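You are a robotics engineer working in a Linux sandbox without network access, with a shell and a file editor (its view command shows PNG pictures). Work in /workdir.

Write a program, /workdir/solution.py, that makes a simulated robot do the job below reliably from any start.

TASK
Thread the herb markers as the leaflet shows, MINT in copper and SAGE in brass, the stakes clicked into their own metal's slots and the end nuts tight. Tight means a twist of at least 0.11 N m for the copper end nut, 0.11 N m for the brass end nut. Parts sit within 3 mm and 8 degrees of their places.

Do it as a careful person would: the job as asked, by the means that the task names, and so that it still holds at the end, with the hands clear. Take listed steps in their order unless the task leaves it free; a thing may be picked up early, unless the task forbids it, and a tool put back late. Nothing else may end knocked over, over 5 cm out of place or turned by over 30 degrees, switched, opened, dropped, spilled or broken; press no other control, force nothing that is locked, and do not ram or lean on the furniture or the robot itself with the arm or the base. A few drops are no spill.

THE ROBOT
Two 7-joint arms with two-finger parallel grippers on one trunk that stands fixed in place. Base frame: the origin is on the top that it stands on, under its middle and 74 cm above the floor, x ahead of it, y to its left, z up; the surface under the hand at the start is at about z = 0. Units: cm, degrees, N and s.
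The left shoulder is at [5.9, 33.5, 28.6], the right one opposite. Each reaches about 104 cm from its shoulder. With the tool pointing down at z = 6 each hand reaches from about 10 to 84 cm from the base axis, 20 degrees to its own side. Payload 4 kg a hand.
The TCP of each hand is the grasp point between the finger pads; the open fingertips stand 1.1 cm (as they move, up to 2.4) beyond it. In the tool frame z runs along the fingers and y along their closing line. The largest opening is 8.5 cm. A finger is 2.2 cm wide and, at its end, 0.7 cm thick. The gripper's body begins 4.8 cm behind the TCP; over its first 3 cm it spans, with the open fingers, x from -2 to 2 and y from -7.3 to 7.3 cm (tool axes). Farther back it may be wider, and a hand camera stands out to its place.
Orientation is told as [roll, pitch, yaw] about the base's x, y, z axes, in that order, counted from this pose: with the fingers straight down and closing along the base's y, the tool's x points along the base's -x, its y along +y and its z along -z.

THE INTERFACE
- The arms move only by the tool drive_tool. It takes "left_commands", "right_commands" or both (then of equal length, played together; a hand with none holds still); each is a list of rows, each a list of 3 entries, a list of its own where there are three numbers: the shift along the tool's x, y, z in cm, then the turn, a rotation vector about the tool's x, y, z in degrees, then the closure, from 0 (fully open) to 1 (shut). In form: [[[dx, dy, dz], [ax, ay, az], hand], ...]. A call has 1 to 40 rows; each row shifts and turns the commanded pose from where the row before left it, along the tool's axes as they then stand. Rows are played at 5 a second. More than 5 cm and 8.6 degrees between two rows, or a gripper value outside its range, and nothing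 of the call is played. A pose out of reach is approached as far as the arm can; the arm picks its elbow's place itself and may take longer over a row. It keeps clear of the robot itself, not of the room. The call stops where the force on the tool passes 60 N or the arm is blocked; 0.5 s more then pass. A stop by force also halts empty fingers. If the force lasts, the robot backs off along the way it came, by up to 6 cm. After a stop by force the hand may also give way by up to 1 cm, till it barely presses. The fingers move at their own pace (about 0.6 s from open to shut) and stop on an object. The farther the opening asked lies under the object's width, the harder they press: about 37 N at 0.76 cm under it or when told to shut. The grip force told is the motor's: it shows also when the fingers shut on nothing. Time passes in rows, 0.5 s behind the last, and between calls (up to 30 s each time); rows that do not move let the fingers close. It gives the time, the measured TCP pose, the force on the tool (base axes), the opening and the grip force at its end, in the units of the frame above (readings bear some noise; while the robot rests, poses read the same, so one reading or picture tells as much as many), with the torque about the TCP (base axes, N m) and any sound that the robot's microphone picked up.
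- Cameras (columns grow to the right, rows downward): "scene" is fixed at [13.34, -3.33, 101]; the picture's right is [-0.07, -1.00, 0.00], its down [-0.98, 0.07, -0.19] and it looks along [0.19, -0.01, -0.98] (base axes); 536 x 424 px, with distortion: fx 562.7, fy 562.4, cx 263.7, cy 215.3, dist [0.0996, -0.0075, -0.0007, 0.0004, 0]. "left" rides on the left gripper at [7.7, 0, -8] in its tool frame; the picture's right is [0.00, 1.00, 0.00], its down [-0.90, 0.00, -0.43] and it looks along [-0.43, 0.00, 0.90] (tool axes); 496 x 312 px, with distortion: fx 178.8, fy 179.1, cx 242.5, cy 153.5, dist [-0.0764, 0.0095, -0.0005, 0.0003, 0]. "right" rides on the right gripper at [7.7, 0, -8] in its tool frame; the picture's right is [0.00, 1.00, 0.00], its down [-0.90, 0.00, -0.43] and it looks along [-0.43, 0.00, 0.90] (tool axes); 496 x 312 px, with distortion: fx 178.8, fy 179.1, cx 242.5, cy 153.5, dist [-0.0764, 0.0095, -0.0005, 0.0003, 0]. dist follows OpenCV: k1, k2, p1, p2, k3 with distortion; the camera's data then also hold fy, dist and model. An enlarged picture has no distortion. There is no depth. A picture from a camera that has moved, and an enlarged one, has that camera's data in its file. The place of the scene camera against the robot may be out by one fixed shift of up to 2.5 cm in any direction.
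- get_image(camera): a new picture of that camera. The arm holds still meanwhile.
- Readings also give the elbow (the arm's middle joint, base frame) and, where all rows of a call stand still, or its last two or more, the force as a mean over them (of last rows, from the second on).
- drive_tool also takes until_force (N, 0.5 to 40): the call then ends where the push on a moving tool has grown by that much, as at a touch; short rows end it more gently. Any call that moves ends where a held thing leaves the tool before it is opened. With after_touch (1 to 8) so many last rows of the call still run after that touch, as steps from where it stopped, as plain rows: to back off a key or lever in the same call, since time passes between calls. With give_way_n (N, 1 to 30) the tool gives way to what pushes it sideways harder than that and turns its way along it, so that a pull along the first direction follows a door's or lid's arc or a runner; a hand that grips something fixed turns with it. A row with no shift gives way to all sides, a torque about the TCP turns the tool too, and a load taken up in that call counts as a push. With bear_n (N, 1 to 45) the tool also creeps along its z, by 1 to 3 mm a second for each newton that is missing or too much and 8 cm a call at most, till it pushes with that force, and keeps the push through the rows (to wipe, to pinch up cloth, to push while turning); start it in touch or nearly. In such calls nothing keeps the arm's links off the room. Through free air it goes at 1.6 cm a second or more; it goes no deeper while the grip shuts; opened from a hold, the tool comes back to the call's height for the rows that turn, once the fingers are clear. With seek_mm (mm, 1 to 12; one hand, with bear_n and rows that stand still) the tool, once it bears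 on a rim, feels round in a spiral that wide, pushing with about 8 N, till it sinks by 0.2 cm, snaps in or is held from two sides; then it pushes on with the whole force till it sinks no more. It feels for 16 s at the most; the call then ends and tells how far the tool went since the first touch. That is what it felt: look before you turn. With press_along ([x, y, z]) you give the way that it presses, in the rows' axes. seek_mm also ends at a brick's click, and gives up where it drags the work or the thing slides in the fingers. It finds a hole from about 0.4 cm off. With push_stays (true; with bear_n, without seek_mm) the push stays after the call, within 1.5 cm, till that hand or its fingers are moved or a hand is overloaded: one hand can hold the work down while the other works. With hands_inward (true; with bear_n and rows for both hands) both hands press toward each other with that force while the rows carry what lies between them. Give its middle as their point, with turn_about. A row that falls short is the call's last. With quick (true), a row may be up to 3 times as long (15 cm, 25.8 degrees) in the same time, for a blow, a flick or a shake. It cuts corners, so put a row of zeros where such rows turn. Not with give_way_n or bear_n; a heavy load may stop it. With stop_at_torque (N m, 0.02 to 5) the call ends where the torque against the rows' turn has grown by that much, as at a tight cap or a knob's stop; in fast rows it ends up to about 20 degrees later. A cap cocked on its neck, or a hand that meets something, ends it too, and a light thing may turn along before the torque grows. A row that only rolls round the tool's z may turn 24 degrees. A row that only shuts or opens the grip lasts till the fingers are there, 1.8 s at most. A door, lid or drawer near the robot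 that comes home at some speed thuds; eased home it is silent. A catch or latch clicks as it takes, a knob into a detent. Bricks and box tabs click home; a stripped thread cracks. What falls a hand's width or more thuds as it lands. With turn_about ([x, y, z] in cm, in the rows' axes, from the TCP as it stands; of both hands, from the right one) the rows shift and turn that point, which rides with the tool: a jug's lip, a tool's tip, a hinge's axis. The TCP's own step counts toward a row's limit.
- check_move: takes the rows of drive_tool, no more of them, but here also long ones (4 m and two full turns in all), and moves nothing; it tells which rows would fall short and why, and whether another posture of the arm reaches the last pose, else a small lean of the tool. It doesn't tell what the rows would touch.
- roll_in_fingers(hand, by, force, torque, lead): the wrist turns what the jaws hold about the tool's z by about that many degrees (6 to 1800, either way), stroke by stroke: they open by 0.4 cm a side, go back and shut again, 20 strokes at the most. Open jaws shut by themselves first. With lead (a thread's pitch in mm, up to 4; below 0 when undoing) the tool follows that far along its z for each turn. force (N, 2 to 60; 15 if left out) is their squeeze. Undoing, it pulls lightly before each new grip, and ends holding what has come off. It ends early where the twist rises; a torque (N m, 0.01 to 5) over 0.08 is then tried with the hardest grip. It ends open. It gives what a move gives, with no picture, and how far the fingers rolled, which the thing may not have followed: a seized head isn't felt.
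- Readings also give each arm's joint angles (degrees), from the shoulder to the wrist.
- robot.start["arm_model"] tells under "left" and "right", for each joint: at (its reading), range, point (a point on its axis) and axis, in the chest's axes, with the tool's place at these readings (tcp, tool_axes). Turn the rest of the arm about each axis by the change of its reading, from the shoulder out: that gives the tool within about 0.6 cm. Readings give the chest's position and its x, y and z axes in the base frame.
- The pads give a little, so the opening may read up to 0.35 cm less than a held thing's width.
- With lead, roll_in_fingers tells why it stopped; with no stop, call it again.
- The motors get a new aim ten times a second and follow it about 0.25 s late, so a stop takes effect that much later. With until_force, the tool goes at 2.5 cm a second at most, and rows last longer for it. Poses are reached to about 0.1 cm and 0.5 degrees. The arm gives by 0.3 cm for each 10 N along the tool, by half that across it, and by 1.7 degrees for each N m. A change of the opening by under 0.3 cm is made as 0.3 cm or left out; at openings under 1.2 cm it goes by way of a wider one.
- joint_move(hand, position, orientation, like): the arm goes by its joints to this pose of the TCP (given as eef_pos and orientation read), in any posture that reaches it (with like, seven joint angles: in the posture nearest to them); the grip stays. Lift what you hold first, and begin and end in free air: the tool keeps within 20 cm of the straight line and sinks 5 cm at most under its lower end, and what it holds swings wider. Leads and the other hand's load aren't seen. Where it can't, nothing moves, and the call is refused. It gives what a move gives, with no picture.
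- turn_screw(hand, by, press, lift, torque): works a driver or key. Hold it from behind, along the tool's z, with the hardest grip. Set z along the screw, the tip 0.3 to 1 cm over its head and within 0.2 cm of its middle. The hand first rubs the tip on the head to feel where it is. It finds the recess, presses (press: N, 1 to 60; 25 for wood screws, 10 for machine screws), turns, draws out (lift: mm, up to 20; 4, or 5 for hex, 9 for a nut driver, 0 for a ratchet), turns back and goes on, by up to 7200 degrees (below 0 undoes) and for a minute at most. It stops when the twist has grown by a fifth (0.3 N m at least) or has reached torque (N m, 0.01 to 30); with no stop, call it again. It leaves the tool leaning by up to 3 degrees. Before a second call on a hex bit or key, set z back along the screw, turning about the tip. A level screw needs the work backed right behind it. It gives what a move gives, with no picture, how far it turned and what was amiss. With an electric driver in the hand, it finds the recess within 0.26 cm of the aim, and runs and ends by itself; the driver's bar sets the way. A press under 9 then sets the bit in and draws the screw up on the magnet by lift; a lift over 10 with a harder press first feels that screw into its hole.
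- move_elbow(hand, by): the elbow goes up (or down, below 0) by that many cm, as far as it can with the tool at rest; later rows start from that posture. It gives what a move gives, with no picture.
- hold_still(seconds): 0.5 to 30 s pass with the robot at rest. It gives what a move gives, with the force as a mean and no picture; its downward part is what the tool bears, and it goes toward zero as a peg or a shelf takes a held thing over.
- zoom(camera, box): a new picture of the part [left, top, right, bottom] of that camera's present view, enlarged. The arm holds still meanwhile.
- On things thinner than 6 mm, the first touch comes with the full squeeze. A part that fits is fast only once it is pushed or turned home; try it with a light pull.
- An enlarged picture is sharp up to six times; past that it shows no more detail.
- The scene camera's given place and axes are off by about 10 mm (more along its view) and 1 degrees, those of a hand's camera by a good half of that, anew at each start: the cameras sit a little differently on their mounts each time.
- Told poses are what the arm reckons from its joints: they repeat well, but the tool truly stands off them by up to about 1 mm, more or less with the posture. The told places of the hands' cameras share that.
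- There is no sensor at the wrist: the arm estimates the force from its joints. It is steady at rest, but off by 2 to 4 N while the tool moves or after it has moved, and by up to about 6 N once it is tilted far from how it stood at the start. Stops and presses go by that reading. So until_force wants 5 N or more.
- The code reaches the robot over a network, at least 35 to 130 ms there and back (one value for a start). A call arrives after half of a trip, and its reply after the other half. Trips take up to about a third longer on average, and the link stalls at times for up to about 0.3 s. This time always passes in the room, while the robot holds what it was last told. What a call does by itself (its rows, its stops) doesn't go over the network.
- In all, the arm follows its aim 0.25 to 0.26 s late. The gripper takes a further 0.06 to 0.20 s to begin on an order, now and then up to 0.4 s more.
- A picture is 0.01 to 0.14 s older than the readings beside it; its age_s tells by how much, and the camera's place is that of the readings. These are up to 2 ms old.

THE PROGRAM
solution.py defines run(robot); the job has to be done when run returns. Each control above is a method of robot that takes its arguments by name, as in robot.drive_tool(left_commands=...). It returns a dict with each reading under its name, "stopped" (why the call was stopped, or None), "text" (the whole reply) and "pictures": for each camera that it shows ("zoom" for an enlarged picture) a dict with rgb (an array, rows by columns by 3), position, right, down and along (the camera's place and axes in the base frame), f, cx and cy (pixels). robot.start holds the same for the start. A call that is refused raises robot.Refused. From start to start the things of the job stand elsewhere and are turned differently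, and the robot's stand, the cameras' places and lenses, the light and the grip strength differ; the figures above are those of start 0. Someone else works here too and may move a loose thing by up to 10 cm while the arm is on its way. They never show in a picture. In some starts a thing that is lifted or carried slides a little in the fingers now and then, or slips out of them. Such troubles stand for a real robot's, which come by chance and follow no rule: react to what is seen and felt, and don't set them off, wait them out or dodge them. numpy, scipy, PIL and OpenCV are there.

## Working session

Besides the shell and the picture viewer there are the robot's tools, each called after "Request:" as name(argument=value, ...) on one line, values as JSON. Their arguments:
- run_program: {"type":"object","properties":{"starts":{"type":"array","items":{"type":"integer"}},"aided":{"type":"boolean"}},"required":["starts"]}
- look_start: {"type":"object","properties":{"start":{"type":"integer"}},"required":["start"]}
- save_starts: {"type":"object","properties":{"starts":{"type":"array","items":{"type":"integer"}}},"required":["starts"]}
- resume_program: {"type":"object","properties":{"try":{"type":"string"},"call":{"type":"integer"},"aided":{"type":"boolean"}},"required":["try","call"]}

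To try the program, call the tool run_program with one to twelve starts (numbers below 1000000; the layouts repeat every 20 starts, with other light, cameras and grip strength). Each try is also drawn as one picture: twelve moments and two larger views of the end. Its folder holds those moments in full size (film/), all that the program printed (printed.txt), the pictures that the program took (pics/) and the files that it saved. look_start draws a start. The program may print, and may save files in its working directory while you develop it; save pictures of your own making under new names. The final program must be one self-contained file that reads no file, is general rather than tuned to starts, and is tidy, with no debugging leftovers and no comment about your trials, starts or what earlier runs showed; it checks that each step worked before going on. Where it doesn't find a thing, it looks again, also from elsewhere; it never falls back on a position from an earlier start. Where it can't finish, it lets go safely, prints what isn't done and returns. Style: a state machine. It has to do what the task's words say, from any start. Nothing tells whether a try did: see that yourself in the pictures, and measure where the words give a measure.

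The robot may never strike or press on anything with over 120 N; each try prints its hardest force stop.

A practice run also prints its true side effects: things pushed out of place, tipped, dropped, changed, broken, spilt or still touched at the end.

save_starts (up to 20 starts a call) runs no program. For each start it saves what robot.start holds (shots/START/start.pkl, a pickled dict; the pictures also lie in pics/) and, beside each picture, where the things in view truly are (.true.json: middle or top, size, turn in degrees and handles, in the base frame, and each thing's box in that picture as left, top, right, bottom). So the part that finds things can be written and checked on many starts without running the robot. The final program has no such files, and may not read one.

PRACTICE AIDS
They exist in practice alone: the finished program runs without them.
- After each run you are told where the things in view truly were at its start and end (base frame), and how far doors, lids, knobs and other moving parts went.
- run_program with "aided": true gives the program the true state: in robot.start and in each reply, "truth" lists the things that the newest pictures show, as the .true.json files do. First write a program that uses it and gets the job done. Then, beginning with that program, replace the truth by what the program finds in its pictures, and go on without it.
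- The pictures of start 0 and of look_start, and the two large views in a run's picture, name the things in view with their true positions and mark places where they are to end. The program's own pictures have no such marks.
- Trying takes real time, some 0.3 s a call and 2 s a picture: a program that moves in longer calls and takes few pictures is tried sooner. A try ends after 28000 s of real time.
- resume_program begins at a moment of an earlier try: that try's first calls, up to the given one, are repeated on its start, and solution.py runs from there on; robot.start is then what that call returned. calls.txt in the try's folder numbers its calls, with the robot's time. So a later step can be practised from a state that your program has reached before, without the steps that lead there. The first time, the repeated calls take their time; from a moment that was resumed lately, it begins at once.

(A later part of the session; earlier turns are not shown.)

```bash
cd /workdir; cat dev/m_job.py
```

```text
# ---------------------------------------------------------------- the job

Step = collections.namedtuple("Step", "metal kind")
STEPS = [Step(metal, None) for metal in WORDS] + [Step(metal, GLASS_BEAD) for metal in WORDS]
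STEPS += [Step(metal, CUBES[WORDS[metal][-layer]]) for layer in (1, 2, 3, 4) for metal in ("brass", "copper")]
STEPS += [Step(metal, NUTS[metal]) for metal in WORDS]

OVERVIEWS = np.array([(30, 23, 0), (30, -23, 0), (31, 0, 0), (21, 12, 0), (21, -12, 0), (43, 14, 0), (43, -14, 0),
                      (24, 34, 0), (24, -38, 0), (42, 34, 0), (42, -38, 0)], float)
CALIBRATION_VIEWS = ((-45, 0, 7), (-135, 0, -7), (-180, 25, 0), (-225, 0, 7), (-90, -20, -7), (0, 20, 0), (45, 0, -7))
OVER_RODS = JIG_TOP + ROD_TIP + 6.5
TOUCH, HARDEST_PUSH = 6.0, 50.0
NUT_TORQUE, NUT_PITCH, NUT_TURN, NUT_STROKE = 0.17, 0.8, 1600, 90
DRAG_PER_LAYER, JIG_LEEWAY = 1.0, 1.5
MOST_SETBACKS = 12

State = enum.Enum("State", "SURVEY CALIBRATE NEXT_STEP SEARCH FIND_STAKE PICK_STAKE HAND_OVER INSERT PRESS "
                           "RETAKE FIND_PART PICK_PART SET_DOWN THREAD START_NUT TIGHTEN CHECK SQUARE RECOVER "
                           "WITHDRAW END")


class Hold:
    """What the working hand holds: the thing's pose in the tool frame and its width between the pads."""

    def __init__(self, frame, width):
        self.frame, self.width = frame, width


class Job:
    """A state machine: each state is the method of the same name, which gives the state that follows."""

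    def __init__(self, robot):
        self.rig = Rig(robot)
        self.bench = Bench(self.rig)
        self.steps = list(STEPS)
        self.overviews, self.wide_views = [], list(self.rig.lenses.values())
        self.uncalibrated = list(HANDS)
        self.hand, self.hold, self.spot = HANDS[0], None, None
        self.ways_out = {}
        self.last_seen = self.on_rod = None
        self.placed = self.tight = False
        self.setbacks = self.searches = self.misses = self.checks = self.turned = 0
        self.failed = State.SURVEY

    def run(self, state=State.SURVEY):
        while state is not State.END:
            try:
                state = getattr(self, state.name.lower())()
            except Setback as setback:
                print(f"{state.name}: {setback}")
                self.setbacks += 1
                self.failed = self.failed if state is State.RECOVER else state
                state = State.END if self.setbacks > MOST_SETBACKS + 3 else State.RECOVER
        for step in self.steps:
            print(f"Not done: {self.describe(step)}")

    @staticmethod
    def describe(step):
        return f"{step.kind.name} on the {step.metal} stake" if step.kind else f"{step.metal} stake in its slot"

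    @property
    def step(self):
        return self.steps[0]

    @property
    def finding(self):
        return State.FIND_PART if self.step.kind else State.FIND_STAKE

    @property
    def head_start(self):
        """How far a bead is set against the way that tightening the nut will drag it round."""
        return DRAG_PER_LAYER * len(self.bench.stacks[self.step.metal])

    def hand_for(self, place):
        return "left" if place[1] > self.bench.jig[1, 3] / 2 else "right"

    def with_either_hand(self, action):
        """Does something with the working hand; where that cannot reach, the other one takes over."""
        try:
            return action()
        except OutOfReach:
            self.rig.park(self.hand)
            self.hand = OTHER[self.hand]
            return action()

    # --- holding

    def take_hold(self, frame, width):
        self.hold = Hold(frame, width)
        self.rig.loads[self.hand] = np.array([[*frame[:3, 3], 1.3]]) if self.step.kind else stake_balls(frame)

    def end_hold(self):
        self.rig.loads[self.hand], self.hold = NO_LOAD, None

    def held_pose(self):
        return self.rig.tool(self.hand) @ self.hold.frame

    def slipped_out(self):
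        return self.rig.gap(self.hand) < 0.55 * self.hold.width

    def check_hold(self):
        if self.hold and self.slipped_out():
            raise Setback("it has slipped out of the fingers")

    def measure_hold(self, leeway=0.07):
        """Looks at how a part or a hanging stake sits in the fingers; tells whether it was to be seen."""
        self.check_hold()
        frame, kind = self.held_pose(), self.step.kind
        if kind:
            found = in_fingers(kind, frame, self.rig.look(self.hand, frame[:3, 3], 2.0), leeway)
        else:
            found = hanging_stake(frame, self.rig.look(self.hand, carry(frame, np.outer((-BLADE, 2), Z)), 1.0))
        if found is not None:
            self.take_hold(inverse(self.rig.tool(self.hand)) @ found, self.hold.width)
        return found is not None

    def has_slid(self, shift, angle):
        """Looks at a held part; tells whether it has moved in the fingers by more than so much."""
        held = self.hold.frame
        self.measure_hold()
        return np.linalg.norm((held - self.hold.frame)[:3, 3]) > shift or turn_between(held, self.hold.frame) > angle

    def carry_to(self, goal, posture):
        self.rig.travel(self.hand, goal, posture)
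        self.check_hold()

    def routing(self):
        """The state that deals with what is held."""
        if self.misses >= 2:
            return State.SET_DOWN
        if not self.step.kind:
            if angle_between(self.hold.frame[:3, 2], -Z) < 25:
                return State.INSERT
            return State.HAND_OVER if rod_grasps(self.hold.frame) else State.SET_DOWN
        return State.THREAD if readiness(self.step.kind, self.hold.frame, self.hold.width) <= 1 else State.SET_DOWN

    # --- close quarters

    def mark_way_out(self, hand, direction, goal):
        self.ways_out[hand] = (direction, goal[:3, 3] @ direction)

    def come_out(self, hand):
        """Takes a hand back from close quarters into free air."""
        if hand in self.ways_out:
            (direction, level), here = self.ways_out[hand], self.rig.aims[hand]
            self.rig.go(hand, shifted(here, direction * max(level - here[:3, 3] @ direction, 0)), 2.0)
            del self.ways_out[hand]

    def feel_to(self, hand, goal, step, slack=0.0):
        """A slow move that ends at a touch; tells whether it came within the slack of its goal."""
        arrived = self.rig.glide(hand, goal, step, until_force=TOUCH)
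        return arrived or np.linalg.norm(self.rig.tool(hand)[:3, 3] - goal[:3, 3]) < slack

    def pick_up(self, plan, tool):
        """Comes down on a thing as planned and shuts the fingers on it."""
        rig, hand = self.rig, self.hand
        self.mark_way_out(hand, Z, shifted(tool, LIFT * Z))
        rig.go(hand, tool @ pose(place=-2.4 * Z))
        if not self.feel_to(hand, tool, 0.5, 0.2):
            raise Setback("the fingers met something on their way down")
        if not min(plan.width, 1.8) - 0.3 < rig.grip(hand, 0) < plan.width + 0.3:
            raise Setback("the fingers did not close on it")
        self.take_hold(plan.held, plan.width)

    def close_on_rod(self, hand):
        if abs(self.rig.grip(hand, 0) - ROD_WIDTH) > 0.2:
            raise Setback("the fingers did not close on the rod")

    def ease_in(self, level):
        """Gets what is held past a rim and under a height by bearing on it and, where it sticks, by feeling round."""
        rig, hand, sticks = self.rig, self.hand, 0
        self.check_hold()
        while sticks < 2 and self.held_pose()[2, 3] > level:
            before, down = self.held_pose()[2, 3], rig.tool(hand)[:3, :3].T @ -Z
            search = {"seek_mm": 4} if sticks else {}
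            rig.drive(hand, rig.rest_rows(hand, 10), bear_n=8, press_along=down.tolist(), **search)
            rig.aims[hand] = rig.tool(hand)
            self.check_hold()
            sticks = sticks + 1 if self.held_pose()[2, 3] > before - 0.3 else 0
        return self.held_pose()[2, 3] <= level

    def mark_placed(self):
        """From here on the thing counts as being on its rod or in its slot, till a check shows otherwise."""
        self.placed, self.checks = True, 0
        self.bench.stacks.setdefault(self.step.metal, [])
        self.bench.publish()
        self.mark_way_out(self.hand, Z, pose(place=Z * OVER_RODS))

    def leave_on_rod(self):
        """Lets go of what has been put in its place and lifts the hand off the rod."""
        self.mark_placed()
        self.rig.grip(self.hand, 3.0)
        self.end_hold()
        self.come_out(self.hand)
        return State.CHECK

    # --- looking

    def look_at_jig(self, spare=1.0):
        """Looks at the jig past what the hand holds; gives how far it has moved, or None if it is not seen."""
        view = self.rig.look(self.hand, carry(self.bench.jig, JIG_CORNERS), spare)
        view.screens += self.rig.load_blocks(self.hand)
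        return self.bench.track_jig(view)

    def check_jig(self):
        """Looks at the jig, if need be from elsewhere, so that the next moves go by where it stands now."""
        rig, hand, moved = self.rig, self.hand, self.look_at_jig()
        if moved is None:
            moved = self.look_at_jig(12)
        if moved is None:
            here, posture = rig.aims[hand], rig.joints(hand)
            rig.take_vantage(hand, self.bench.jig[:3, 3], 30, shunned=[here])
            moved = self.look_at_jig(6)
            if moved is not None and moved <= JIG_LEEWAY:
                self.carry_to(here, posture)
        if moved is None or moved > JIG_LEEWAY:
            raise Setback("the jig is not where it was")

    def overview(self, middle):
        hand = "left" if middle[1] >= 0 else "right"
        tool = self.rig.viewpoint(middle, 45, 0, 11)
        self.rig.park(OTHER[hand])
        if not self.rig.reaches(hand, [tool]) or self.rig.hand_room(hand, tool)[0] < 2:
            tool = self.rig.take_vantage(hand, middle, 40, 11)[0]
        else:
            self.rig.travel(hand, tool)
        corners = grid((-21, 21), (-30, 30), [0.0]) @ turn(Z, heading(tool[:3, 0])).T
        return hand, self.rig.look(hand, middle + corners)

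    def look_in_stereo(self, points, spare, shunned=()):
        second = self.with_either_hand(
            lambda: self.rig.take_vantage(self.hand, np.mean(points, axis=0), 21, 0, (-7, 7), shunned))[1]
        views = [self.rig.look(self.hand, points, spare)]
        self.rig.go(self.hand, second)
        return views + [self.rig.look(self.hand, points, spare)]

    # --- states: getting to know the bench

    def survey(self):
        for middle in OVERVIEWS[len(self.overviews):max(len(self.overviews) + 1, 3)]:
            hand, view = self.overview(middle)
            self.overviews.append(view)
            self.wide_views.append(self.rig.look_round(hand))
        self.bench.find_fixtures(self.overviews, self.wide_views)
        return State.CALIBRATE

    def calibrate(self):
        rig, bench, hand, views = self.rig, self.bench, self.uncalibrated[0], []
        rig.park(OTHER[hand])
        rig.screens = bench.leaflet
        for yaw, lean, aside in CALIBRATION_VIEWS:
            tool = rig.viewpoint(bench.jig[:3, 3], 20, yaw + 15 * rig.arms[hand].side + 20 * self.setbacks, lean, aside)
            if len(views) < 6 and rig.hand_room(hand, tool)[0] > 2 and rig.reaches(hand, [tool]):
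                rig.travel(hand, tool)
                views.append(rig.look(hand, carry(bench.jig, JIG_CORNERS), 1.5))
        jig = settle_eye(views, bench.jig)
        if jig is None:
            bench.track_jig(self.overview(bench.jig[:3, 3] * (1, 1, 0))[1])
            raise Setback("the views of the jig do not agree")
        self.uncalibrated.pop(0)
        bench.jig = copper_first(jig, views)
        bench.publish()
        if self.uncalibrated:
            return State.CALIBRATE
        bench.find_surroundings(self.overviews, self.wide_views)
        for view, middle in zip(self.overviews, OVERVIEWS):
            view.screens += rig.screens
            bench.take_in(view, middle, ON_RAILS)
        return State.NEXT_STEP

    def next_step(self):
        self.setbacks = self.searches = self.misses = self.turned = 0
        self.last_seen, self.placed, self.tight = None, False, False
        return self.finding if self.steps else State.WITHDRAW

    def search(self):
        """Takes another overview, beginning where the thing was last seen."""
        middles = list(OVERVIEWS)
        if self.last_seen is not None:
            last = np.clip(self.last_seen, (20, -36, 0), (44, 32, 0))
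            middles = [last] + sorted(middles, key=lambda middle: np.linalg.norm(middle - last))
        if self.searches >= len(middles):
            print(f"Nothing is to be found for: {self.describe(self.step)}")
            return State.WITHDRAW
        middle, self.searches = middles[self.searches], self.searches + 1
        view = self.overview(middle)[1]
        if view.frames(carry(self.bench.jig, JIG_CORNERS)).all():
            self.bench.track_jig(view)
        self.bench.track_boards(view)
        self.bench.take_in(view, middle, 1.5)
        return self.finding

    # --- states: the stakes

    def find_stake(self):
        metal, bench = self.step.metal, self.bench
        if metal not in bench.stakes:
            return State.SEARCH
        guess = bench.stakes[metal]
        self.hand, self.last_seen = self.hand_for(guess[:3, 3]), guess[:3, 3]
        crosswise = [pose(downward(heading(guess[:3, 2]) + yaw)) for yaw in (90, -90)]
        views = self.look_in_stereo(carry(guess, STAKE_ENDS), 2.0, crosswise)
        bench.note_stake(metal, locate_stake(metal, guess, views))
        return State.PICK_STAKE if metal in bench.stakes else State.SEARCH

    def pick_stake(self):
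        rig, metal = self.rig, self.step.metal
        stake, self.searches = self.bench.stakes[metal], 0
        plan = self.with_either_hand(lambda: plan_stake_grasp(rig, self.hand, metal, stake))
        rig.grip(self.hand, plan.opening)
        rig.travel(self.hand, plan.hover, plan.posture)
        view = rig.look(self.hand, carry(stake, np.outer((-BLADE, 4), Z)), 1.0)
        seen, share = fit(STAKE, stake, [view], (0.3, 0.3, 0.02, 0.01, 0.01, 1), (0.3, 0.2, 0.1, 0.05), np.eye(3))
        if share < 0.4:
            raise Setback("the stake is not where it was")
        self.pick_up(plan, seen @ inverse(stake) @ plan.tool)
        self.bench.note_stake(metal, None)
        self.come_out(self.hand)
        return self.routing()

    def hand_over(self):
        """The other hand takes the stake's rod end on, so that it can hold the stake upright."""
        rig, giver, taker = self.rig, self.hand, OTHER[self.hand]
        self.check_hold()
        rig.park(taker)
        self.misses += 1
        giving, posture, grasp = plan_hand_over(rig, giver, self.hold.frame)
        self.carry_to(giving, posture)
        rig.grip(taker, 3.0)
        guess = self.held_pose()
        (before, _), posture = rig.choose(taker, [(0, [guess @ grasp @ pose(place=-9 * Z), guess @ grasp])])
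< truncated lines 334-340 >
...self.hold.width)
        if turn_between(stake, guess) > 25:
            return self.routing()
        tool = stake @ grasp
        rig.go(taker, tool @ pose(place=-7.5 * Z))
        self.mark_way_out(taker, -tool[:3, 2], before)
        if not self.feel_to(taker, tool, 0.5, 0.7):
            raise Setback("the fingers met something on their way to the rod")
        self.close_on_rod(taker)
        self.end_hold()
        self.hand, self.misses, frame = taker, 0, inverse(rig.tool(taker)) @ stake
        self.take_hold(shifted(frame, -frame[1, 3] * Y), ROD_WIDTH)
        del self.ways_out[taker]
        self.mark_way_out(giver, -giving[:3, 2], giving @ pose(place=-APPROACH * Z))
        rig.grip(giver, 3.5)
        self.come_out(giver)
        return State.INSERT

    def insert(self):
        rig, bench, hand, metal = self.rig, self.bench, self.hand, self.step.metal
        rig.park(OTHER[hand])
        self.measure_hold()

        def tool_for(yaw, height):
            return bench.seat(metal) @ pose(turn(Z, yaw), Z * height) @ inverse(self.hold.frame)

        options = [(0, [tool_for(yaw, height) for height in (BLADE + 3.5, -0.6)], yaw) for yaw in (0, 180)]
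        tools, posture, yaw = rig.choose(hand, [option for option in options
                                                if rig.hand_room(hand, option[1], load=NO_LOAD).min() > 0.5])
        self.carry_to(tools[0], posture)
        self.check_jig()
        self.measure_hold()
        self.mark_way_out(hand, Z, tools[0])
        self.misses += 1
        for _ in range(3):
            rig.go(hand, tool_for(yaw, BLADE + 1.2))
            self.measure_hold()
            rig.go(hand, rig.corrected(hand, tool_for(yaw, BLADE + 0.6)))
            self.feel_to(hand, shifted(rig.aims[hand], -1.8 * Z), 0.2)
            if self.held_pose()[2, 3] < JIG_TOP + BLADE - 0.45:
                break
        rig.sounds = ""
        if not self.ease_in(JIG_TOP + BLADE - 0.9):
            raise Setback("the blade did not find the slot")
        return State.PRESS

    def press(self):
        """Slides the blade down its slot and pushes till it clicks."""
        rig, hand = self.rig, self.hand
        self.mark_placed()
        spare = self.held_pose()[2, 3] - JIG_TOP - 0.7
        if spare > 0:
            self.feel_to(hand, shifted(rig.aims[hand], -spare * Z), 0.5)
            self.ease_in(JIG_TOP + 1.1)
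        aim = rig.aims[hand]
        for _ in range(30):
            clicked, aim = "snap" in rig.sounds or "click" in rig.sounds, shifted(aim, -0.3 * Z)
            rig.glide(hand, aim, 0.15)
            if clicked or rig.state["stopped"] or rig.force(hand)[2] > HARDEST_PUSH:
                break
            rig.aims[hand] = aim
        if not rig.state["stopped"]:
            rig.aims[hand] = aim
            rig.glide(hand, rig.tool(hand))
        return self.leave_on_rod()

    def retake(self):
        """Takes hold of the rod of a stake that stands in its slot but is not home."""
        self.misses += 1
        height = self.on_rod[2, 3] + ROD_TIP + PALM + 0.6
        self.come_round(heading(self.bench.jig[:3, 0]) + np.array([0, 180]), height, [])
        self.close_on_rod(self.hand)
        self.take_hold(inverse(self.rig.tool(self.hand)) @ self.on_rod, ROD_WIDTH)
        self.rig.sounds = ""
        return State.PRESS

    # --- states: the small parts

    def find_part(self):
        spot = self.bench.likeliest(self.step.kind, self.searches / 3)
        if spot is None:
            return State.SEARCH
        self.spot, self.hand = spot, self.hand_for(spot.place)
        if spot.kind is self.step.kind:
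            return State.PICK_PART
        spot.looks.append(self.rig.tool(self.hand))
        views = self.look_in_stereo([spot.place], 2.0, spot.looks[:-1])
        spot.looks[-1] = views[0].tool
        self.bench.identify(spot, views)
        if spot.kind is None and not self.searches:
            self.last_seen = spot.place
            return State.SEARCH
        return State.FIND_PART

    def pick_part(self):
        rig, spot, kind = self.rig, self.spot, self.step.kind
        self.last_seen, self.searches, plans = spot.place, 0, []
        for hand in (self.hand, OTHER[self.hand]):
            if not plans or plans[0][0].cost > 11:
                rig.park(OTHER[hand])
                plans += [(plan, hand) for plan in [plan_grasp(rig, hand, spot)] if plan]
        spot.kind, spot.looks = None, []
        if not plans:
            raise Setback(f"there is no way to grasp the {kind.name}")
        plan, hand = min(plans, key=lambda pair: pair[0].cost)
        self.hand = hand
        spot.grasps.append(plan.tool)
        rig.park(OTHER[hand])
        rig.grip(hand, plan.opening)
        rig.travel(hand, plan.hover, plan.posture)
        seen = follow(kind, spot.frame, rig.look(hand, spot.place, 2.2))
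        if seen is None:
            raise Setback(f"the {kind.name} is not where it was")
        tool = (seen @ inverse(spot.frame) if kind.letter else pose(place=seen[:3, 3] - spot.place)) @ plan.tool
        self.pick_up(plan, tool)
        self.bench.remove(spot)
        self.measure_hold(0.4)
        self.come_out(hand)
        return self.routing()

    def put_down(self):
        rig, hand, kind = self.rig, self.hand, self.step.kind
        for _ in range(3):
            (above, tool), posture = plan_set_down(rig, self.bench, hand, kind, self.hold.frame, self.hold.width)
            self.carry_to(above, posture)
            if not (kind and self.has_slid(0.15, 6)):
                break
        self.mark_way_out(hand, Z, above)
        rig.go(hand, shifted(tool, 2 * Z))
        self.lower_and_let_go(tool)

    def lower_and_let_go(self, tool):
        rig, hand = self.rig, self.hand
        self.feel_to(hand, tool, 0.4)
        self.last_seen = self.held_pose()[:3, 3]
        if not self.step.kind:
            self.bench.note_stake(self.step.metal, self.held_pose())
        self.mark_way_out(hand, Z, shifted(rig.aims[hand], LIFT * Z))
        rig.grip(hand, self.hold.width + 1.4)
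        self.end_hold()
        self.come_out(hand)

    def set_down(self):
        """Puts the thing on the table, to take it anew with a better grasp."""
        self.put_down()
        kind, self.misses = self.step.kind, 0
        if kind:
            self.bench.add(Spot(self.last_seen, turn(Z, kind.hue)[:2, 0] * kind.strength))
        self.setbacks += 0.5
        return self.finding if self.setbacks < MOST_SETBACKS else State.WITHDRAW

    def thread(self):
        rig, bench, hand, (metal, kind) = self.rig, self.bench, self.hand, self.step
        rig.park(OTHER[hand])

        def tool_for(yaw, bottom):
            part = bench.seat(metal) @ pose(turn(Z, yaw + self.head_start), Z * (bottom + kind.half))
            return part @ inverse(kind.righted(self.hold.frame, -Z))

        def lowest():
            return max(bench.stack_height(metal) + 0.1, ROD_TIP + PALM + 0.35 - self.hold.frame[2, 3] - kind.half)

        options = []
        for yaw in range(0, 360, 90 if kind.letter else 30):
            tools = [tool_for(yaw, bottom) for bottom in (ROD_TIP + 3, lowest())]
            room = rig.hand_room(hand, tools, 3.0, but=(metal,), load=NO_LOAD).min()
            cost = max(2 - room, 0) if room > 0.3 else np.inf
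            if kind.shape is NUT:
                posture = rig.posture(hand, tools)[0]
                cost += np.inf if posture is None else 4 - rig.arms[hand].wrist_room(posture) / 90
            options.append((cost, tools, yaw))
        tools, posture, yaw = rig.choose(hand, options)
        self.carry_to(tools[0], posture)
        self.check_jig()
        if self.has_slid(0.08, 2) and kind.shape is NUT or self.routing() is not State.THREAD:
            return State.SET_DOWN
        self.mark_way_out(hand, Z, tools[0])
        self.misses += 1
        rig.go(hand, tool_for(yaw, ROD_TIP + 1.2))
        rig.go(hand, rig.corrected(hand, tool_for(yaw, ROD_TIP + 0.5)))
        self.feel_to(hand, shifted(rig.aims[hand], -1.7 * Z), 0.2)
        on_tip, (least, most) = JIG_TOP + ROD_TIP + kind.half, (0.2, 0.8) if kind.shape is NUT else (0.9, np.inf)
        if not self.ease_in(on_tip - least) or self.held_pose()[2, 3] < on_tip - most:
            raise Setback(f"the {kind.name} did not find the rod")
        if kind.shape is NUT:
            return State.START_NUT
        self.feel_to(hand, shifted(rig.aims[hand], Z * (JIG_TOP + lowest() + kind.half - self.held_pose()[2, 3])), 0.5)
        return self.leave_on_rod()

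    def start_nut(self):
        """Gives the nut its first turn without letting go of it."""
        rig, hand = self.rig, self.hand
        self.mark_placed()
        down = rig.tool(hand)[:3, :3].T @ -Z
        count = int(np.clip((rig.arms[hand].wrist_room(rig.joints(hand)) - 15) // 8, 1, 40))
        rig.drive(hand, [[[0.0] * 3, (8 * down).tolist(), 1.0]] * count, turn_about=self.hold.frame[:3, 3].tolist(),
                  bear_n=5, press_along=down.tolist())
        rig.aims[hand] = rig.tool(hand)
        return self.leave_on_rod()

    def come_round(self, yaws, height, twists):
        """Lowers the open fingers round the top part of the stack, at a yaw from which the hand can twist so far."""
        rig, hand, metal, options = self.rig, self.hand, self.step.metal, []
        place = self.bench.seat(metal)[:2, 3]
        for yaw in yaws:
            tools = [pose(downward(yaw), (*place, OVER_RODS))]
            tools += [pose(downward(yaw + twist), (*place, height)) for twist in (0, *twists)]
            if rig.hand_room(hand, tools, 3.4, but=(metal,)).min() > 0.3:
                options.append((0, tools))
        (above, around, *_), posture = rig.choose(hand, options)
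        rig.grip(hand, 3.4)
        rig.travel(hand, above, posture)
        self.check_jig()
        around[:2, 3] = self.bench.seat(metal)[:2, 3]
        self.mark_way_out(hand, Z, above)
        if not self.feel_to(hand, around, 0.5, 0.3):
            raise Setback("the fingers met something on their way down the stake")

    def tighten(self):
        """Screws the nut down, centring the hand anew for each stroke. If it seems tight early, it is tried again."""
        rig, hand = self.rig, self.hand
        self.misses += 1
        height = JIG_TOP + self.bench.stack_height(self.step.metal) + 0.6 + fingertip(1.7)
        self.come_round(range(0, 360, 30), height, (-NUT_STROKE / 2, -NUT_STROKE))
        centred, stuck = rig.aims[hand], False
        for _ in range(2 * NUT_TURN // NUT_STROKE):
            reply = rig.call("roll_in_fingers", hand=hand, by=NUT_STROKE, force=15, torque=NUT_TORQUE, lead=NUT_PITCH)
            rig.aims[hand] = rig.tool(hand)
            self.turned += reply["fingers rolled"]
            was_stuck, stuck = stuck, "torque asked" in str(reply["stopped"])
            if stuck and (was_stuck or self.turned > NUT_TURN):
                self.tight = True
                return self.leave_on_rod()
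            rig.go(hand, centred)
        raise Setback("the nut does not come tight")

    def twist_to_square(self):
        return wrap(heading(self.bench.jig[:3, 0]) + self.head_start - heading(self.on_rod[:3, 0]), 90)

    def square(self):
        """Turns the top cube square to the jig."""
        rig, hand, cube, twist = self.rig, self.hand, self.on_rod, self.twist_to_square()
        self.misses += 1
        height = max(cube[2, 3] + fingertip(1.8) - 0.5, JIG_TOP + ROD_TIP + PALM + 0.35)
        self.come_round(heading(cube[:3, 0]) + np.arange(0, 360, 90), height, [twist])
        rig.grip(hand, 1.6)
        rig.go(hand, rig.aims[hand] @ pose(turn(Z, -twist)))
        return self.leave_on_rod()

    def check(self):
        """Looks, from another side each time, whether the thing sits in its place."""
        rig, bench, hand, (metal, kind) = self.rig, self.bench, self.hand, self.step
        self.checks += 1
        in_stack = pose(place=Z * (bench.stack_height(metal) + kind.half if kind else 0))
        here, aside = rig.aims[hand], rig.aims[hand] @ pose(place=6 * X)
        if self.checks == 1 and rig.line_room(hand, here, aside) > 1.5 and rig.reaches(hand, [here, aside]):
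            rig.go(hand, aside)
        else:
            rig.take_vantage(hand, (bench.seat(metal) @ in_stack)[:3, 3] + Z, 24, -25, shunned=[here])
        self.look_at_jig()
        place = bench.seat(metal) @ in_stack
        view = rig.look(hand, place[:3, 3], 2.5)
        view.screens = [screen for screen in view.screens if screen not in rig.things.get(metal, [])]
        self.on_rod = on_axis(kind, place, view)
        if self.on_rod is not None and kind in NUTS.values() and not self.tight:
            return State.TIGHTEN
        if self.on_rod is None or abs(self.on_rod[2, 3] - place[2, 3]) > 0.25:
            if self.checks < 4:
                return State.CHECK
            if self.on_rod is not None and self.misses < 4 and (self.tight or not kind):
                return State.TIGHTEN if kind else State.RETAKE
            self.placed = self.tight = False
            if not kind:
                bench.stacks.pop(metal, None)
                bench.publish()
            raise Setback(f"not to be seen: {self.describe(self.step)}")
        if kind and kind.letter and abs(self.twist_to_square()) > 3 and self.misses < 4:
            return State.SQUARE
        if kind:
            bench.stacks[metal].append(kind)
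            bench.publish()
        self.steps.pop(0)
        return State.NEXT_STEP

    # --- states: when something has gone wrong, and the end

    def recover(self):
        rig = self.rig
        if self.hold and (self.placed or self.slipped_out()):
            self.last_seen, self.searches = self.held_pose()[:3, 3], 0
            self.end_hold()
            if np.linalg.norm((self.last_seen - self.bench.seat(self.step.metal)[:3, 3])[:2]) < 3:
                self.mark_placed()
        for hand in list(self.ways_out):
            rig.aims[hand] = rig.tool(hand)
            if rig.gap(hand) < 2.4 and not (self.hold and self.hand == hand):
                rig.grip(hand, 2.8)
            self.come_out(hand)
        if self.setbacks >= MOST_SETBACKS or not self.steps:
            return State.WITHDRAW
        if self.uncalibrated:
            return self.failed
        if self.hold:
            return self.routing()
        if self.placed:
            self.checks = max(self.checks, 1)
            return State.CHECK
        return State.SEARCH

    def withdraw(self):
        """Puts down what is still held and takes both hands clear."""
        if self.hold and self.failed is State.WITHDRAW:
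            lowest = place_balls(self.rig.aims[self.hand], self.rig.loads[self.hand])[..., 2].min()
            self.lower_and_let_go(shifted(self.rig.aims[self.hand], (0.9 - lowest) * Z))
        elif self.hold:
            self.put_down()
        for hand in HANDS:
            self.rig.park(hand)
        return State.END


def run(robot):
    Job(robot).run()
```

```bash
cd /workdir; ls runs/040_start130; ls runs | tail -30 | tr '\n' ' '; cat summ.py | head -60; cat dev/x_log.py | head -80
```

```text
calls.txt
film
film.png
log.pkl
pics
printed.txt
solution.py
stream.pkl
trace.txt
037_start57 037_start58 037_start59 038_start70 038_start71 038_start72 038_start73 038_start74 038_start75 038_start76 038_start77 038_start78 039_start119 039_start120 039_start121 039_start122 039_start123 039_start124 039_start125 039_start126 039_start127 040_start128 040_start129 040_start130 040_start131 040_start132 040_start133 040_start134 040_start135 040_start136 # summ.py NNN : compact story of each try
import sys,glob,re
for p in sorted(glob.glob(f'/workdir/runs/{sys.argv[1]}_start*/trace.txt'),key=lambda p:int(re.search(r'start(\d+)',p)[1])):
    L=open(p).read().split('\n'); out=[]; cur=''; n=0
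    for l in L:
        m=re.match(r'== (\w+) after #(\d+) t=(\d+) : ?(.*)',l)
        if m:
            st,n=m[1],m[2]
            if st=='NEXT_STEP': out.append(' |'+(m[4].split(' on ')[0].replace(' bead','').replace(' stake in its slot','St').replace(' end nut','Nut').replace('copper','Cu').replace('brass','Br').replace('glass','gl')))
            elif st in('SEARCH','SET_DOWN','SQUARE','RETAKE'): out.append(f' {st.lower()}@{n}')
            elif st=='CHECK' and cur=='CHECK': out.append(f' recheck@{n}')
            cur=st
        elif 'SETBACK' in l: out.append(f'\n   [{cur}@{n}: {l.strip()[8:90]}]')
        elif 'seek_mm' in l: out.append(' seek'+(re.search(r'first touch: (\[.*?\])',l) or [0,'?'])[1].replace(' ',''))
        elif 'recognise' in l and '-> None' in l: out.append(f' unrec@{n}')
        elif 'leant' in l or 'thud' in l or 'crack' in l or 'left the' in l: out.append(f'\n   <{l.split()[0]} {l[l.index("F["):][15:130]}>')
        elif l.startswith(('Traceback','peak')) or 'Error' in l: out.append('\n   '+l[:150])
        elif 'in_fingers: agree' in l:
            m=re.search(r'change \[(.*?)\] ([\d.]+)',l); c=[float(x) for x in m[1].split()]
            if max(map(abs,c))>(.3 if cur=='PICK_PART' else .15) or float(m[2])>4: out.append(f' slid@{n}({cur[:4]} {c} {m[2]})')
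        elif 'hanging_stake: share' in l and 'None' not in l:
            m=re.search(r'foot moved \[(.*?)\]',l); c=[float(x) for x in m[1].split()]
            if max(map(abs,c))>.3: out.append(f' swung@{n}{c}')
        elif re.search(r'(in_fingers|hanging_stake|offered_stake|on_axis):.*None',l): out.append(f' {l.split(":")[0].strip()}None@{n}')
    t=''.join(out); print(p.split('/')[-2]+':'+(t if len(t)<1500 else t[:1100]+' ... '+t[-300:]))


# ======== dev harness
import pickle, time, traceback, zlib, base64
np.set_printoptions(precision=2,suppress=True,linewidth=200)
class D:
    n=0; log=[]; truth={}; state=''; job=None; out=None; marks={}; fixed={}; last=[]
def say(*a):
    print(*a,file=D.out); D.out.flush()
def delta(F,F2): d=inverse(F)@F2; return np.r_[d[:3,3],np.degrees(Rotation.from_matrix(d[:3,:3]).as_rotvec())]
def near_truth(p):
    ts=[t for t in D.last if 'centre' in t and 'board' not in t['name'] and 'stake' not in t['name']]
    if not ts: return ''
    t=min(ts,key=lambda t:np.linalg.norm(np.array(t['centre'])-p)); return f"[truth {t['name']} err {p-np.array(t['centre'])} yaw {t.get('yaw')}]"
def flush():
    for l in D.log: pickle.dump(l,D.stream)
    D.log.clear(); D.stream.flush()
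_call=Rig.call
def call(self,name,**k):
    D.n+=1; c0=time.process_time()
    try: r=_call(self,name,**k)
    except Setback as e: say(f'  #{D.n} {name} REFUSED {e} {k}'); D.n-=1; raise
    h=k.get('hand') or k.get('camera') or ('left' if 'left_commands' in k else 'right')
    if name in('zoom','get_image'):
        D.last=r.get('truth') or []
        pic=dict(r['pictures']['zoom' if name=='zoom' else h]); pic['rgb']=np.asarray(pic['rgb'],np.uint8)
        flush(); D.log.append(dict(tag=f'{D.n}_{D.state}',n=D.n,hand=h,pic=pic,tool=self.tool(h),gap=self.gap(h),joints=self.joints(h),eye=self.eyes[h].error,mount=self.eyes[h].mount,truth=r.get('truth')))
        say(f'  #{D.n} {name} {h}')
    else:
        extra=[l for l in r['text'].split('\n') if l and not l.startswith(('left_','right_','chest','time_s','left joints','right joints','truth'))]
        o={a:(np.round(b,2).tolist() if not isinstance(b,str) else b) for a,b in k.items() if a not in('left_commands','right_commands','hand','position','orientation','like')}
        T=self.tool(h); say(f"  #{D.n} t={r['time_s']:.0f} {name} {h} {o or ''} -> {T[:3,3]} z{T[:3,2]} yaw {heading(-T[:3,0]):.0f} gap {self.gap(h)} F{self.force(h)}",' | '.join(extra)[:300])
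    return r
Rig.call=call
def snapshot(j,state):
    r,b=j.rig,j.bench
    if b.jig is None or j.uncalibrated: return
    D.fixed.update(model=r.state['arm_model'],cloth=b.cloths[0].outside.astype(np.float16),leaflet=b.leaflet[0].frame,mounts={h:r.eyes[h].mount for h in HANDS})
    sp=[dict(place=s.place,tint=s.tint,faintness=s.faintness,kind=s.kind and s.kind.name,frame=s.frame,looks=list(s.looks),grasps=list(s.grasps)) for s in b.spots+([j.spot] if j.spot else [])]
    if D.n not in D.marks or state not in('RECOVER','WITHDRAW'): D.marks[D.n]=pickle.dumps(dict(state=state,readings={k:v for k,v in r.state.items() if k not in('pictures','text','truth','arm_model')},eyes={h:r.eyes[h].error for h in HANDS},met=r.met,aims=r.aims,closures=r.closures,loads=r.loads,jig=b.jig,boards=b.boards,stakes=b.stakes,
        stacks={m:[k.name for k in ks] for m,ks in b.stacks.items()},spots=sp,spot=(b.spots.index(j.spot) if j.spot in b.spots else -1) if j.spot else None,steps=len(j.steps),
        hold=j.hold and vars(j.hold),job={k:v for k,v in vars(j).items() if isinstance(v,(int,float,str,np.ndarray,dict,type(None))) and k not in('hold','spot')},failed=j.failed.name))
def restore(j,m,fixed):
    r,b=j.rig,j.bench; K={k.name:k for k in KINDS}
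    for h in HANDS: r.eyes[h].error=m['eyes'][h]; r.eyes[h].mount=fixed['mounts'][h]
    r.met=m.get('met',r.met); r.aims,r.closures,r.loads,b.jig,b.boards,b.stakes=[m[k] for k in('aims','closures','loads','jig','boards','stakes')]
    b.stacks={a:[K[n] for n in ks] for a,ks in m['stacks'].items()}
    b.leaflet=[Block(fixed['leaflet'],(10,21,15.3),.5)]; b.back_wall=[Block.between((carry(fixed['leaflet'],(-10,0,-15.3))[0]+18,-150,0),(150,150,150))]; H=Heaps.__new__(Heaps); H.corner=HIGH+12; H.outside=fixed['cloth'].astype(float); b.cloths=[H]
    sp=[]
    for d in m['spots']:
        s=Spot(d['place'],d['tint']); s.kind=K.get(d['kind']); s.faintness=d.get('faintness',0); s.frame,s.looks,s.grasps=d['frame'],d['looks'],d['grasps']; sp.append(s)
    b.spots=sp[:-1] if m['spot'] is not None else sp; j.spot=None if m['spot'] is None else sp[m['spot']]
    j.steps=j.steps[len(j.steps)-m['steps']:]; j.uncalibrated=[]; vars(j).update(m['job']); j.failed=State[m['failed']]
    if m['hold']: j.hold=Hold.__new__(Hold); vars(j.hold).update(m['hold'])
    b.publish()
def wrap_state(name):
    f=getattr(Job,name)
    def g(self):
        D.state=name; D.job=self; snapshot(self,name.upper()); c=time.process_time()
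        say(f"== {name.upper()} after #{D.n} t={self.rig.state['time_s']:.0f} :",self.describe(self.step) if self.steps else '')
        try: return f(self)
        except Setback as e: say('  SETBACK',e); raise
        finally:
            if time.process_time()-c>3: say(f'  cpu {time.process_time()-c:.1f}')
    setattr(Job,name,g)
for s_ in State:
    if s_ is not State.END: wrap_state(s_.name.lower())
def spy(name,tell,owner=None):
    f=getattr(owner,name) if owner else globals()[name]
    def g(*a,**k):
        r=f(*a,**k)
        try: say('   ',name+':',tell(r,*a,**k))
        except Exception as e: say('   ',name,'spy failed',repr(e))
        return r
    setattr(owner,name,g) if owner else globals().__setitem__(name,g)
_fit=fit
def fit(*a,**k):
    r=_fit(*a,**k); D.share=r[1]; return r
_best_fit=best_fit
def best_fit(*a,**k):
```

```bash
cd /workdir; python3 endpics.py 040; cat endpics.py
```

```text
# endpics.py NNN [starts] : per try, close-ups of each cube just after threading, taken from the pictures alone
import sys,glob,re,json,cv2,numpy as np
runs=sorted(glob.glob(f'/workdir/runs/{sys.argv[1]}_start*'),key=lambda p:int(re.search(r'start(\d+)',p)[1]))
if sys.argv[2:]: runs=[p for p in runs if p.split('start')[1] in sys.argv[2:]]
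ims=[]
for p in runs:
    fs=sorted(glob.glob(p+'/pics/*_zoom.png'),key=lambda f:int(f.split('/')[-1].split('_')[0]))
    im=cv2.imread(fs[-2]); cv2.putText(im,p.split('start')[1],(4,22),0,.7,(0,255,255),2); ims.append(im)
while len(ims)%3: ims.append(ims[0]*0)
cv2.imwrite('/workdir/v/m.png',np.vstack([np.hstack(ims[i:i+3]) for i in range(0,len(ims),3)]))
```

View /workdir/v/m.png

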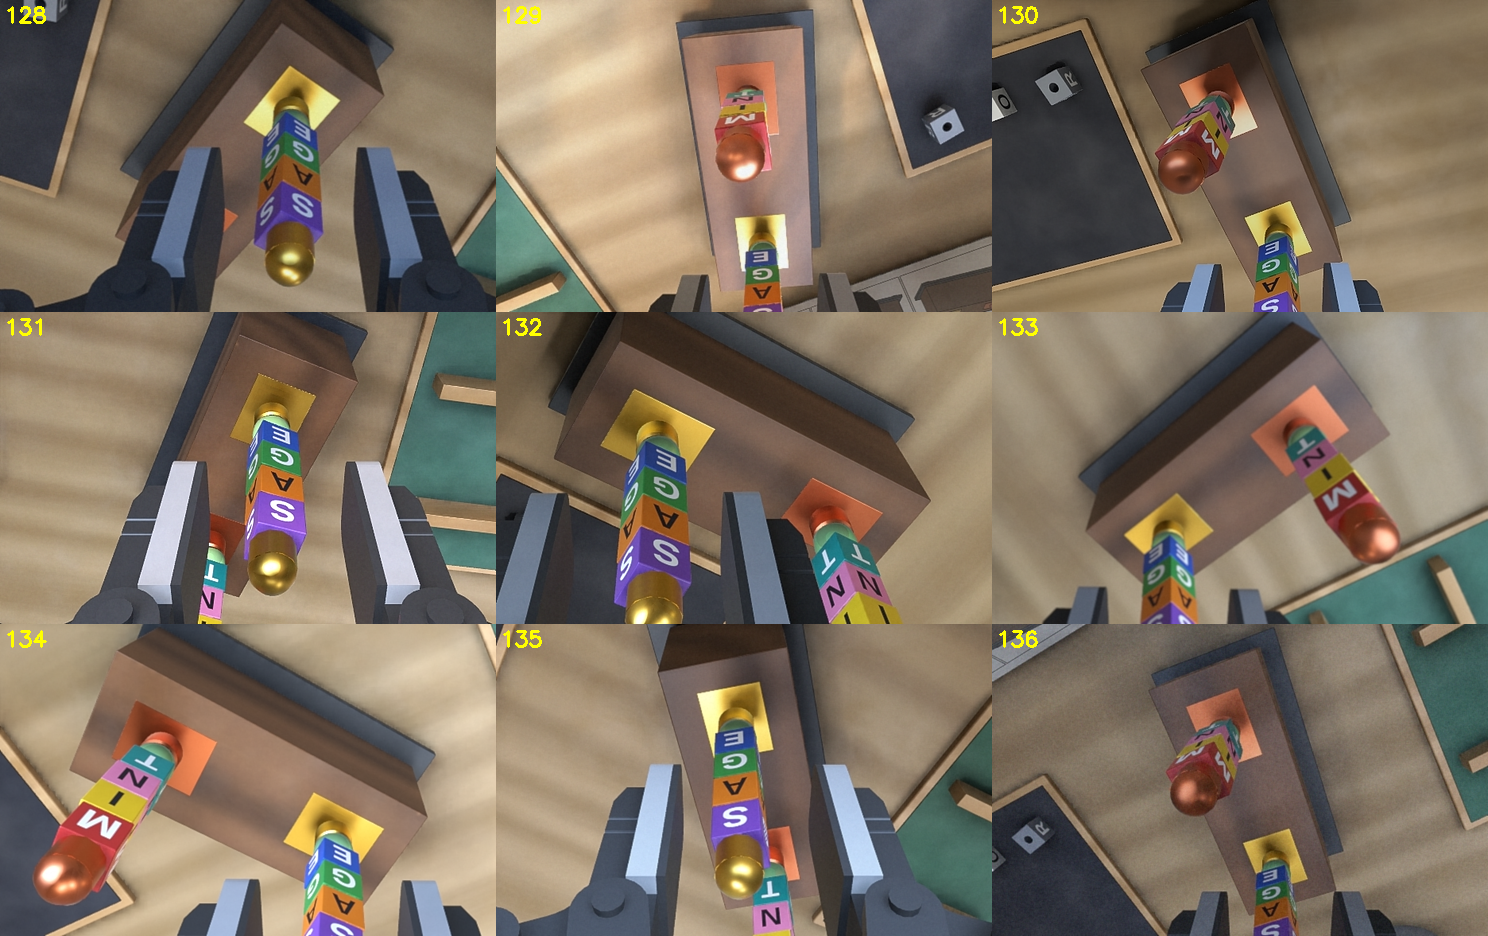

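```bash
cd /workdir; for s in 130 131 136; do echo "--- $s"; grep -E "on_axis|== (NEXT_STEP|SQUARE|TIGHTEN)" runs/040_start$s/trace.txt | cut -c1-150 | tail -28; done
```

```text
--- 130
== NEXT_STEP after #151 t=362 : glass bead on the brass stake
    on_axis: share 0.65 letter None off [ 0.01  0.01  0.14  0.11  0.06 -0.  ] 
== NEXT_STEP after #176 t=400 : E bead on the brass stake
    on_axis: share 0.77 letter 0.88 off [-0.01 -0.07  0.32  0.13 -0.38  1.2 ] 
    on_axis: share 0.65 letter 0.92 off [ 0.06 -0.01 -0.02  0.19  0.09  1.05] 
== NEXT_STEP after #205 t=443 : T bead on the copper stake
    on_axis: share 0.74 letter 0.94 off [-0.05 -0.01  0.12  0.48 -0.15  1.44] 
== NEXT_STEP after #231 t=478 : G bead on the brass stake
    on_axis: share 0.58 letter 0.91 off [ 0.    0.01  0.02 -0.08  0.01  1.82] 
== NEXT_STEP after #257 t=513 : N bead on the copper stake
    on_axis: share 0.68 letter 0.95 off [ 0.01  0.02 -0.05 -0.14 -0.12  2.51] 
== NEXT_STEP after #309 t=593 : A bead on the brass stake
    on_axis: share 0.64 letter 0.95 off [-0.01 -0.04 -0.03  0.02 -0.05  2.63] 
== NEXT_STEP after #357 t=681 : I bead on the copper stake
    on_axis: share 0.76 letter 0.97 off [ 0.06  0.    0.13 -0.    0.38  3.18] 
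== NEXT_STEP after #388 t=730 : S bead on the brass stake
    on_axis: share 0.73 letter 0.96 off [0.   0.02 0.01 0.09 0.48 3.39] 
== NEXT_STEP after #414 t=766 : M bead on the copper stake
    on_axis: share 0.62 letter 0.91 off [ 0.07 -0.   -0.08 -0.08  0.05  4.94] 
== NEXT_STEP after #440 t=801 : copper end nut on the copper stake
    on_axis: share 0.69 letter None off [ 0.01 -0.06  0.52 -0.02  0.15 -0.  ] 
== TIGHTEN after #466 t=848 : copper end nut on the copper stake
    on_axis: share 0.68 letter None off [ 0.06  0.05  0.08  0.03  0.04 -0.  ] 
== NEXT_STEP after #519 t=1112 : brass end nut on the brass stake
    on_axis: share 0.63 letter None off [-0.02 -0.02  0.38  0.07  0.03 -0.  ] 
== TIGHTEN after #577 t=1229 : brass end nut on the brass stake
    on_axis: share 0.70 letter None off [ 0.   -0.03 -0.02  0.17 -0.02 -0.  ] 
== NEXT_STEP after #627 t=1482 : 
--- 131
    on_axis: share 0.67 letter None off [ 0.01  0.08 -0.02 -0.07  0.02 -0.  ] 
== NEXT_STEP after #154 t=359 : glass bead on the brass stake
    on_axis: share 0.65 letter None off [ 0.02  0.01  0.01 -0.09  0.1  -0.  ] 
== NEXT_STEP after #198 t=434 : E bead on the brass stake
    on_axis: share 0.76 letter 0.91 off [-0.06  0.01  0.04 -0.3  -0.01  0.29] 
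== NEXT_STEP after #263 t=537 : T bead on the copper stake
    on_axis: share 0.77 letter 0.87 off [ 0.01 -0.08  0.18  0.11 -0.15  1.03] 
== NEXT_STEP after #288 t=571 : G bead on the brass stake
    on_axis: share 0.60 letter 0.91 off [-0.06 -0.05 -0.1   0.06 -0.18 -0.3 ] 
== NEXT_STEP after #331 t=628 : N bead on the copper stake
    on_axis: share 0.80 letter 0.96 off [-0.01 -0.01  0.08 -0.18 -0.24  3.43] 
== NEXT_STEP after #374 t=680 : A bead on the brass stake
    on_axis: share 0.84 letter 0.95 off [-0.   -0.07  0.14  0.08 -0.65  2.66] 
== NEXT_STEP after #400 t=711 : I bead on the copper stake
    on_axis: share 0.75 letter 0.97 off [ 0.02 -0.01  0.06  0.06 -0.21  4.3 ] 
== NEXT_STEP after #431 t=757 : S bead on the brass stake
    on_axis: share 0.86 letter 0.93 off [-0.06  0.    0.06 -0.26 -0.12  4.44] 
== NEXT_STEP after #527 t=906 : M bead on the copper stake
    on_axis: share 0.62 letter 0.93 off [-0.   -0.01 -0.08  0.07 -0.1   6.37] 
== NEXT_STEP after #575 t=977 : copper end nut on the copper stake
    on_axis: share 0.61 letter None off [-0.01  0.01  0.42 -0.01 -0.01 -0.  ] 
== TIGHTEN after #619 t=1051 : copper end nut on the copper stake
    on_axis: share 0.68 letter None off [-0.01  0.02  0.01  0.08 -0.03 -0.  ] 
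== NEXT_STEP after #669 t=1299 : brass end nut on the brass stake
    on_axis: share 0.69 letter None off [ 0.    0.02  0.45 -0.12  0.03 -0.  ] 
== TIGHTEN after #690 t=1336 : brass end nut on the brass stake
    on_axis: share 0.77 letter None off [-0.   -0.02 -0.02  0.03 -0.19  0.  ] 
== NEXT_STEP after #743 t=1594 : 
--- 136
    on_axis: share 0.70 letter None off [-0.04  0.01  0.12  0.07  0.08 -0.  ] 
== NEXT_STEP after #169 t=395 : glass bead on the brass stake
    on_axis: share 0.62 letter None off [-0.01 -0.01  0.02  0.03 -0.11 -0.  ] 
== NEXT_STEP after #197 t=438 : E bead on the brass stake
    on_axis: share 0.77 letter 0.9 off [-0.01  0.07  0.02 -0.11 -0.37  0.68] 
== NEXT_STEP after #242 t=514 : T bead on the copper stake
    on_axis: share 0.83 letter 0.93 off [-0.02 -0.05  0.03  0.17 -0.22  1.06] 
== NEXT_STEP after #287 t=581 : G bead on the brass stake
    on_axis: share 0.80 letter 0.9 off [-0.01  0.02 -0.03 -0.06 -0.29  1.78] 
== NEXT_STEP after #331 t=652 : N bead on the copper stake
    on_axis: share 0.79 letter 0.96 off [-0.06 -0.02  0.13  0.34 -0.1   2.43] 
== NEXT_STEP after #384 t=752 : A bead on the brass stake
    on_axis: share 0.74 letter 0.95 off [ 0.   -0.01  0.04  0.04 -0.1   3.03] 
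== NEXT_STEP after #428 t=807 : I bead on the copper stake
    on_axis: share 0.81 letter 0.97 off [ 0.02 -0.01  0.15 -0.03  0.21  2.43] 
== NEXT_STEP after #473 t=867 : S bead on the brass stake
    on_axis: share 0.89 letter 0.94 off [0.02 0.04 0.18 0.01 0.29 4.07] 
== NEXT_STEP after #537 t=984 : M bead on the copper stake
    on_axis: share 0.75 letter 0.96 off [ 0.   -0.02 -0.03  0.13  0.03  2.32] 
== NEXT_STEP after #581 t=1036 : copper end nut on the copper stake
    on_axis: share 0.65 letter None off [ 0.01 -0.01  0.39  0.02  0.08 -0.  ] 
== TIGHTEN after #608 t=1087 : copper end nut on the copper stake
    on_axis: share 0.59 letter None off [ 0.01 -0.05 -0.01  0.1   0.06 -0.  ] 
== NEXT_STEP after #658 t=1336 : brass end nut on the brass stake
    on_axis: share 0.61 letter None off [-0.04 -0.01  0.38 -0.07  0.12 -0.  ] 
== TIGHTEN after #708 t=1446 : brass end nut on the brass stake
    on_axis: share 0.66 letter None off [ 0.01 -0.01 -0.01  0.04 -0.    0.  ] 
== NEXT_STEP after #759 t=1696 : 
```

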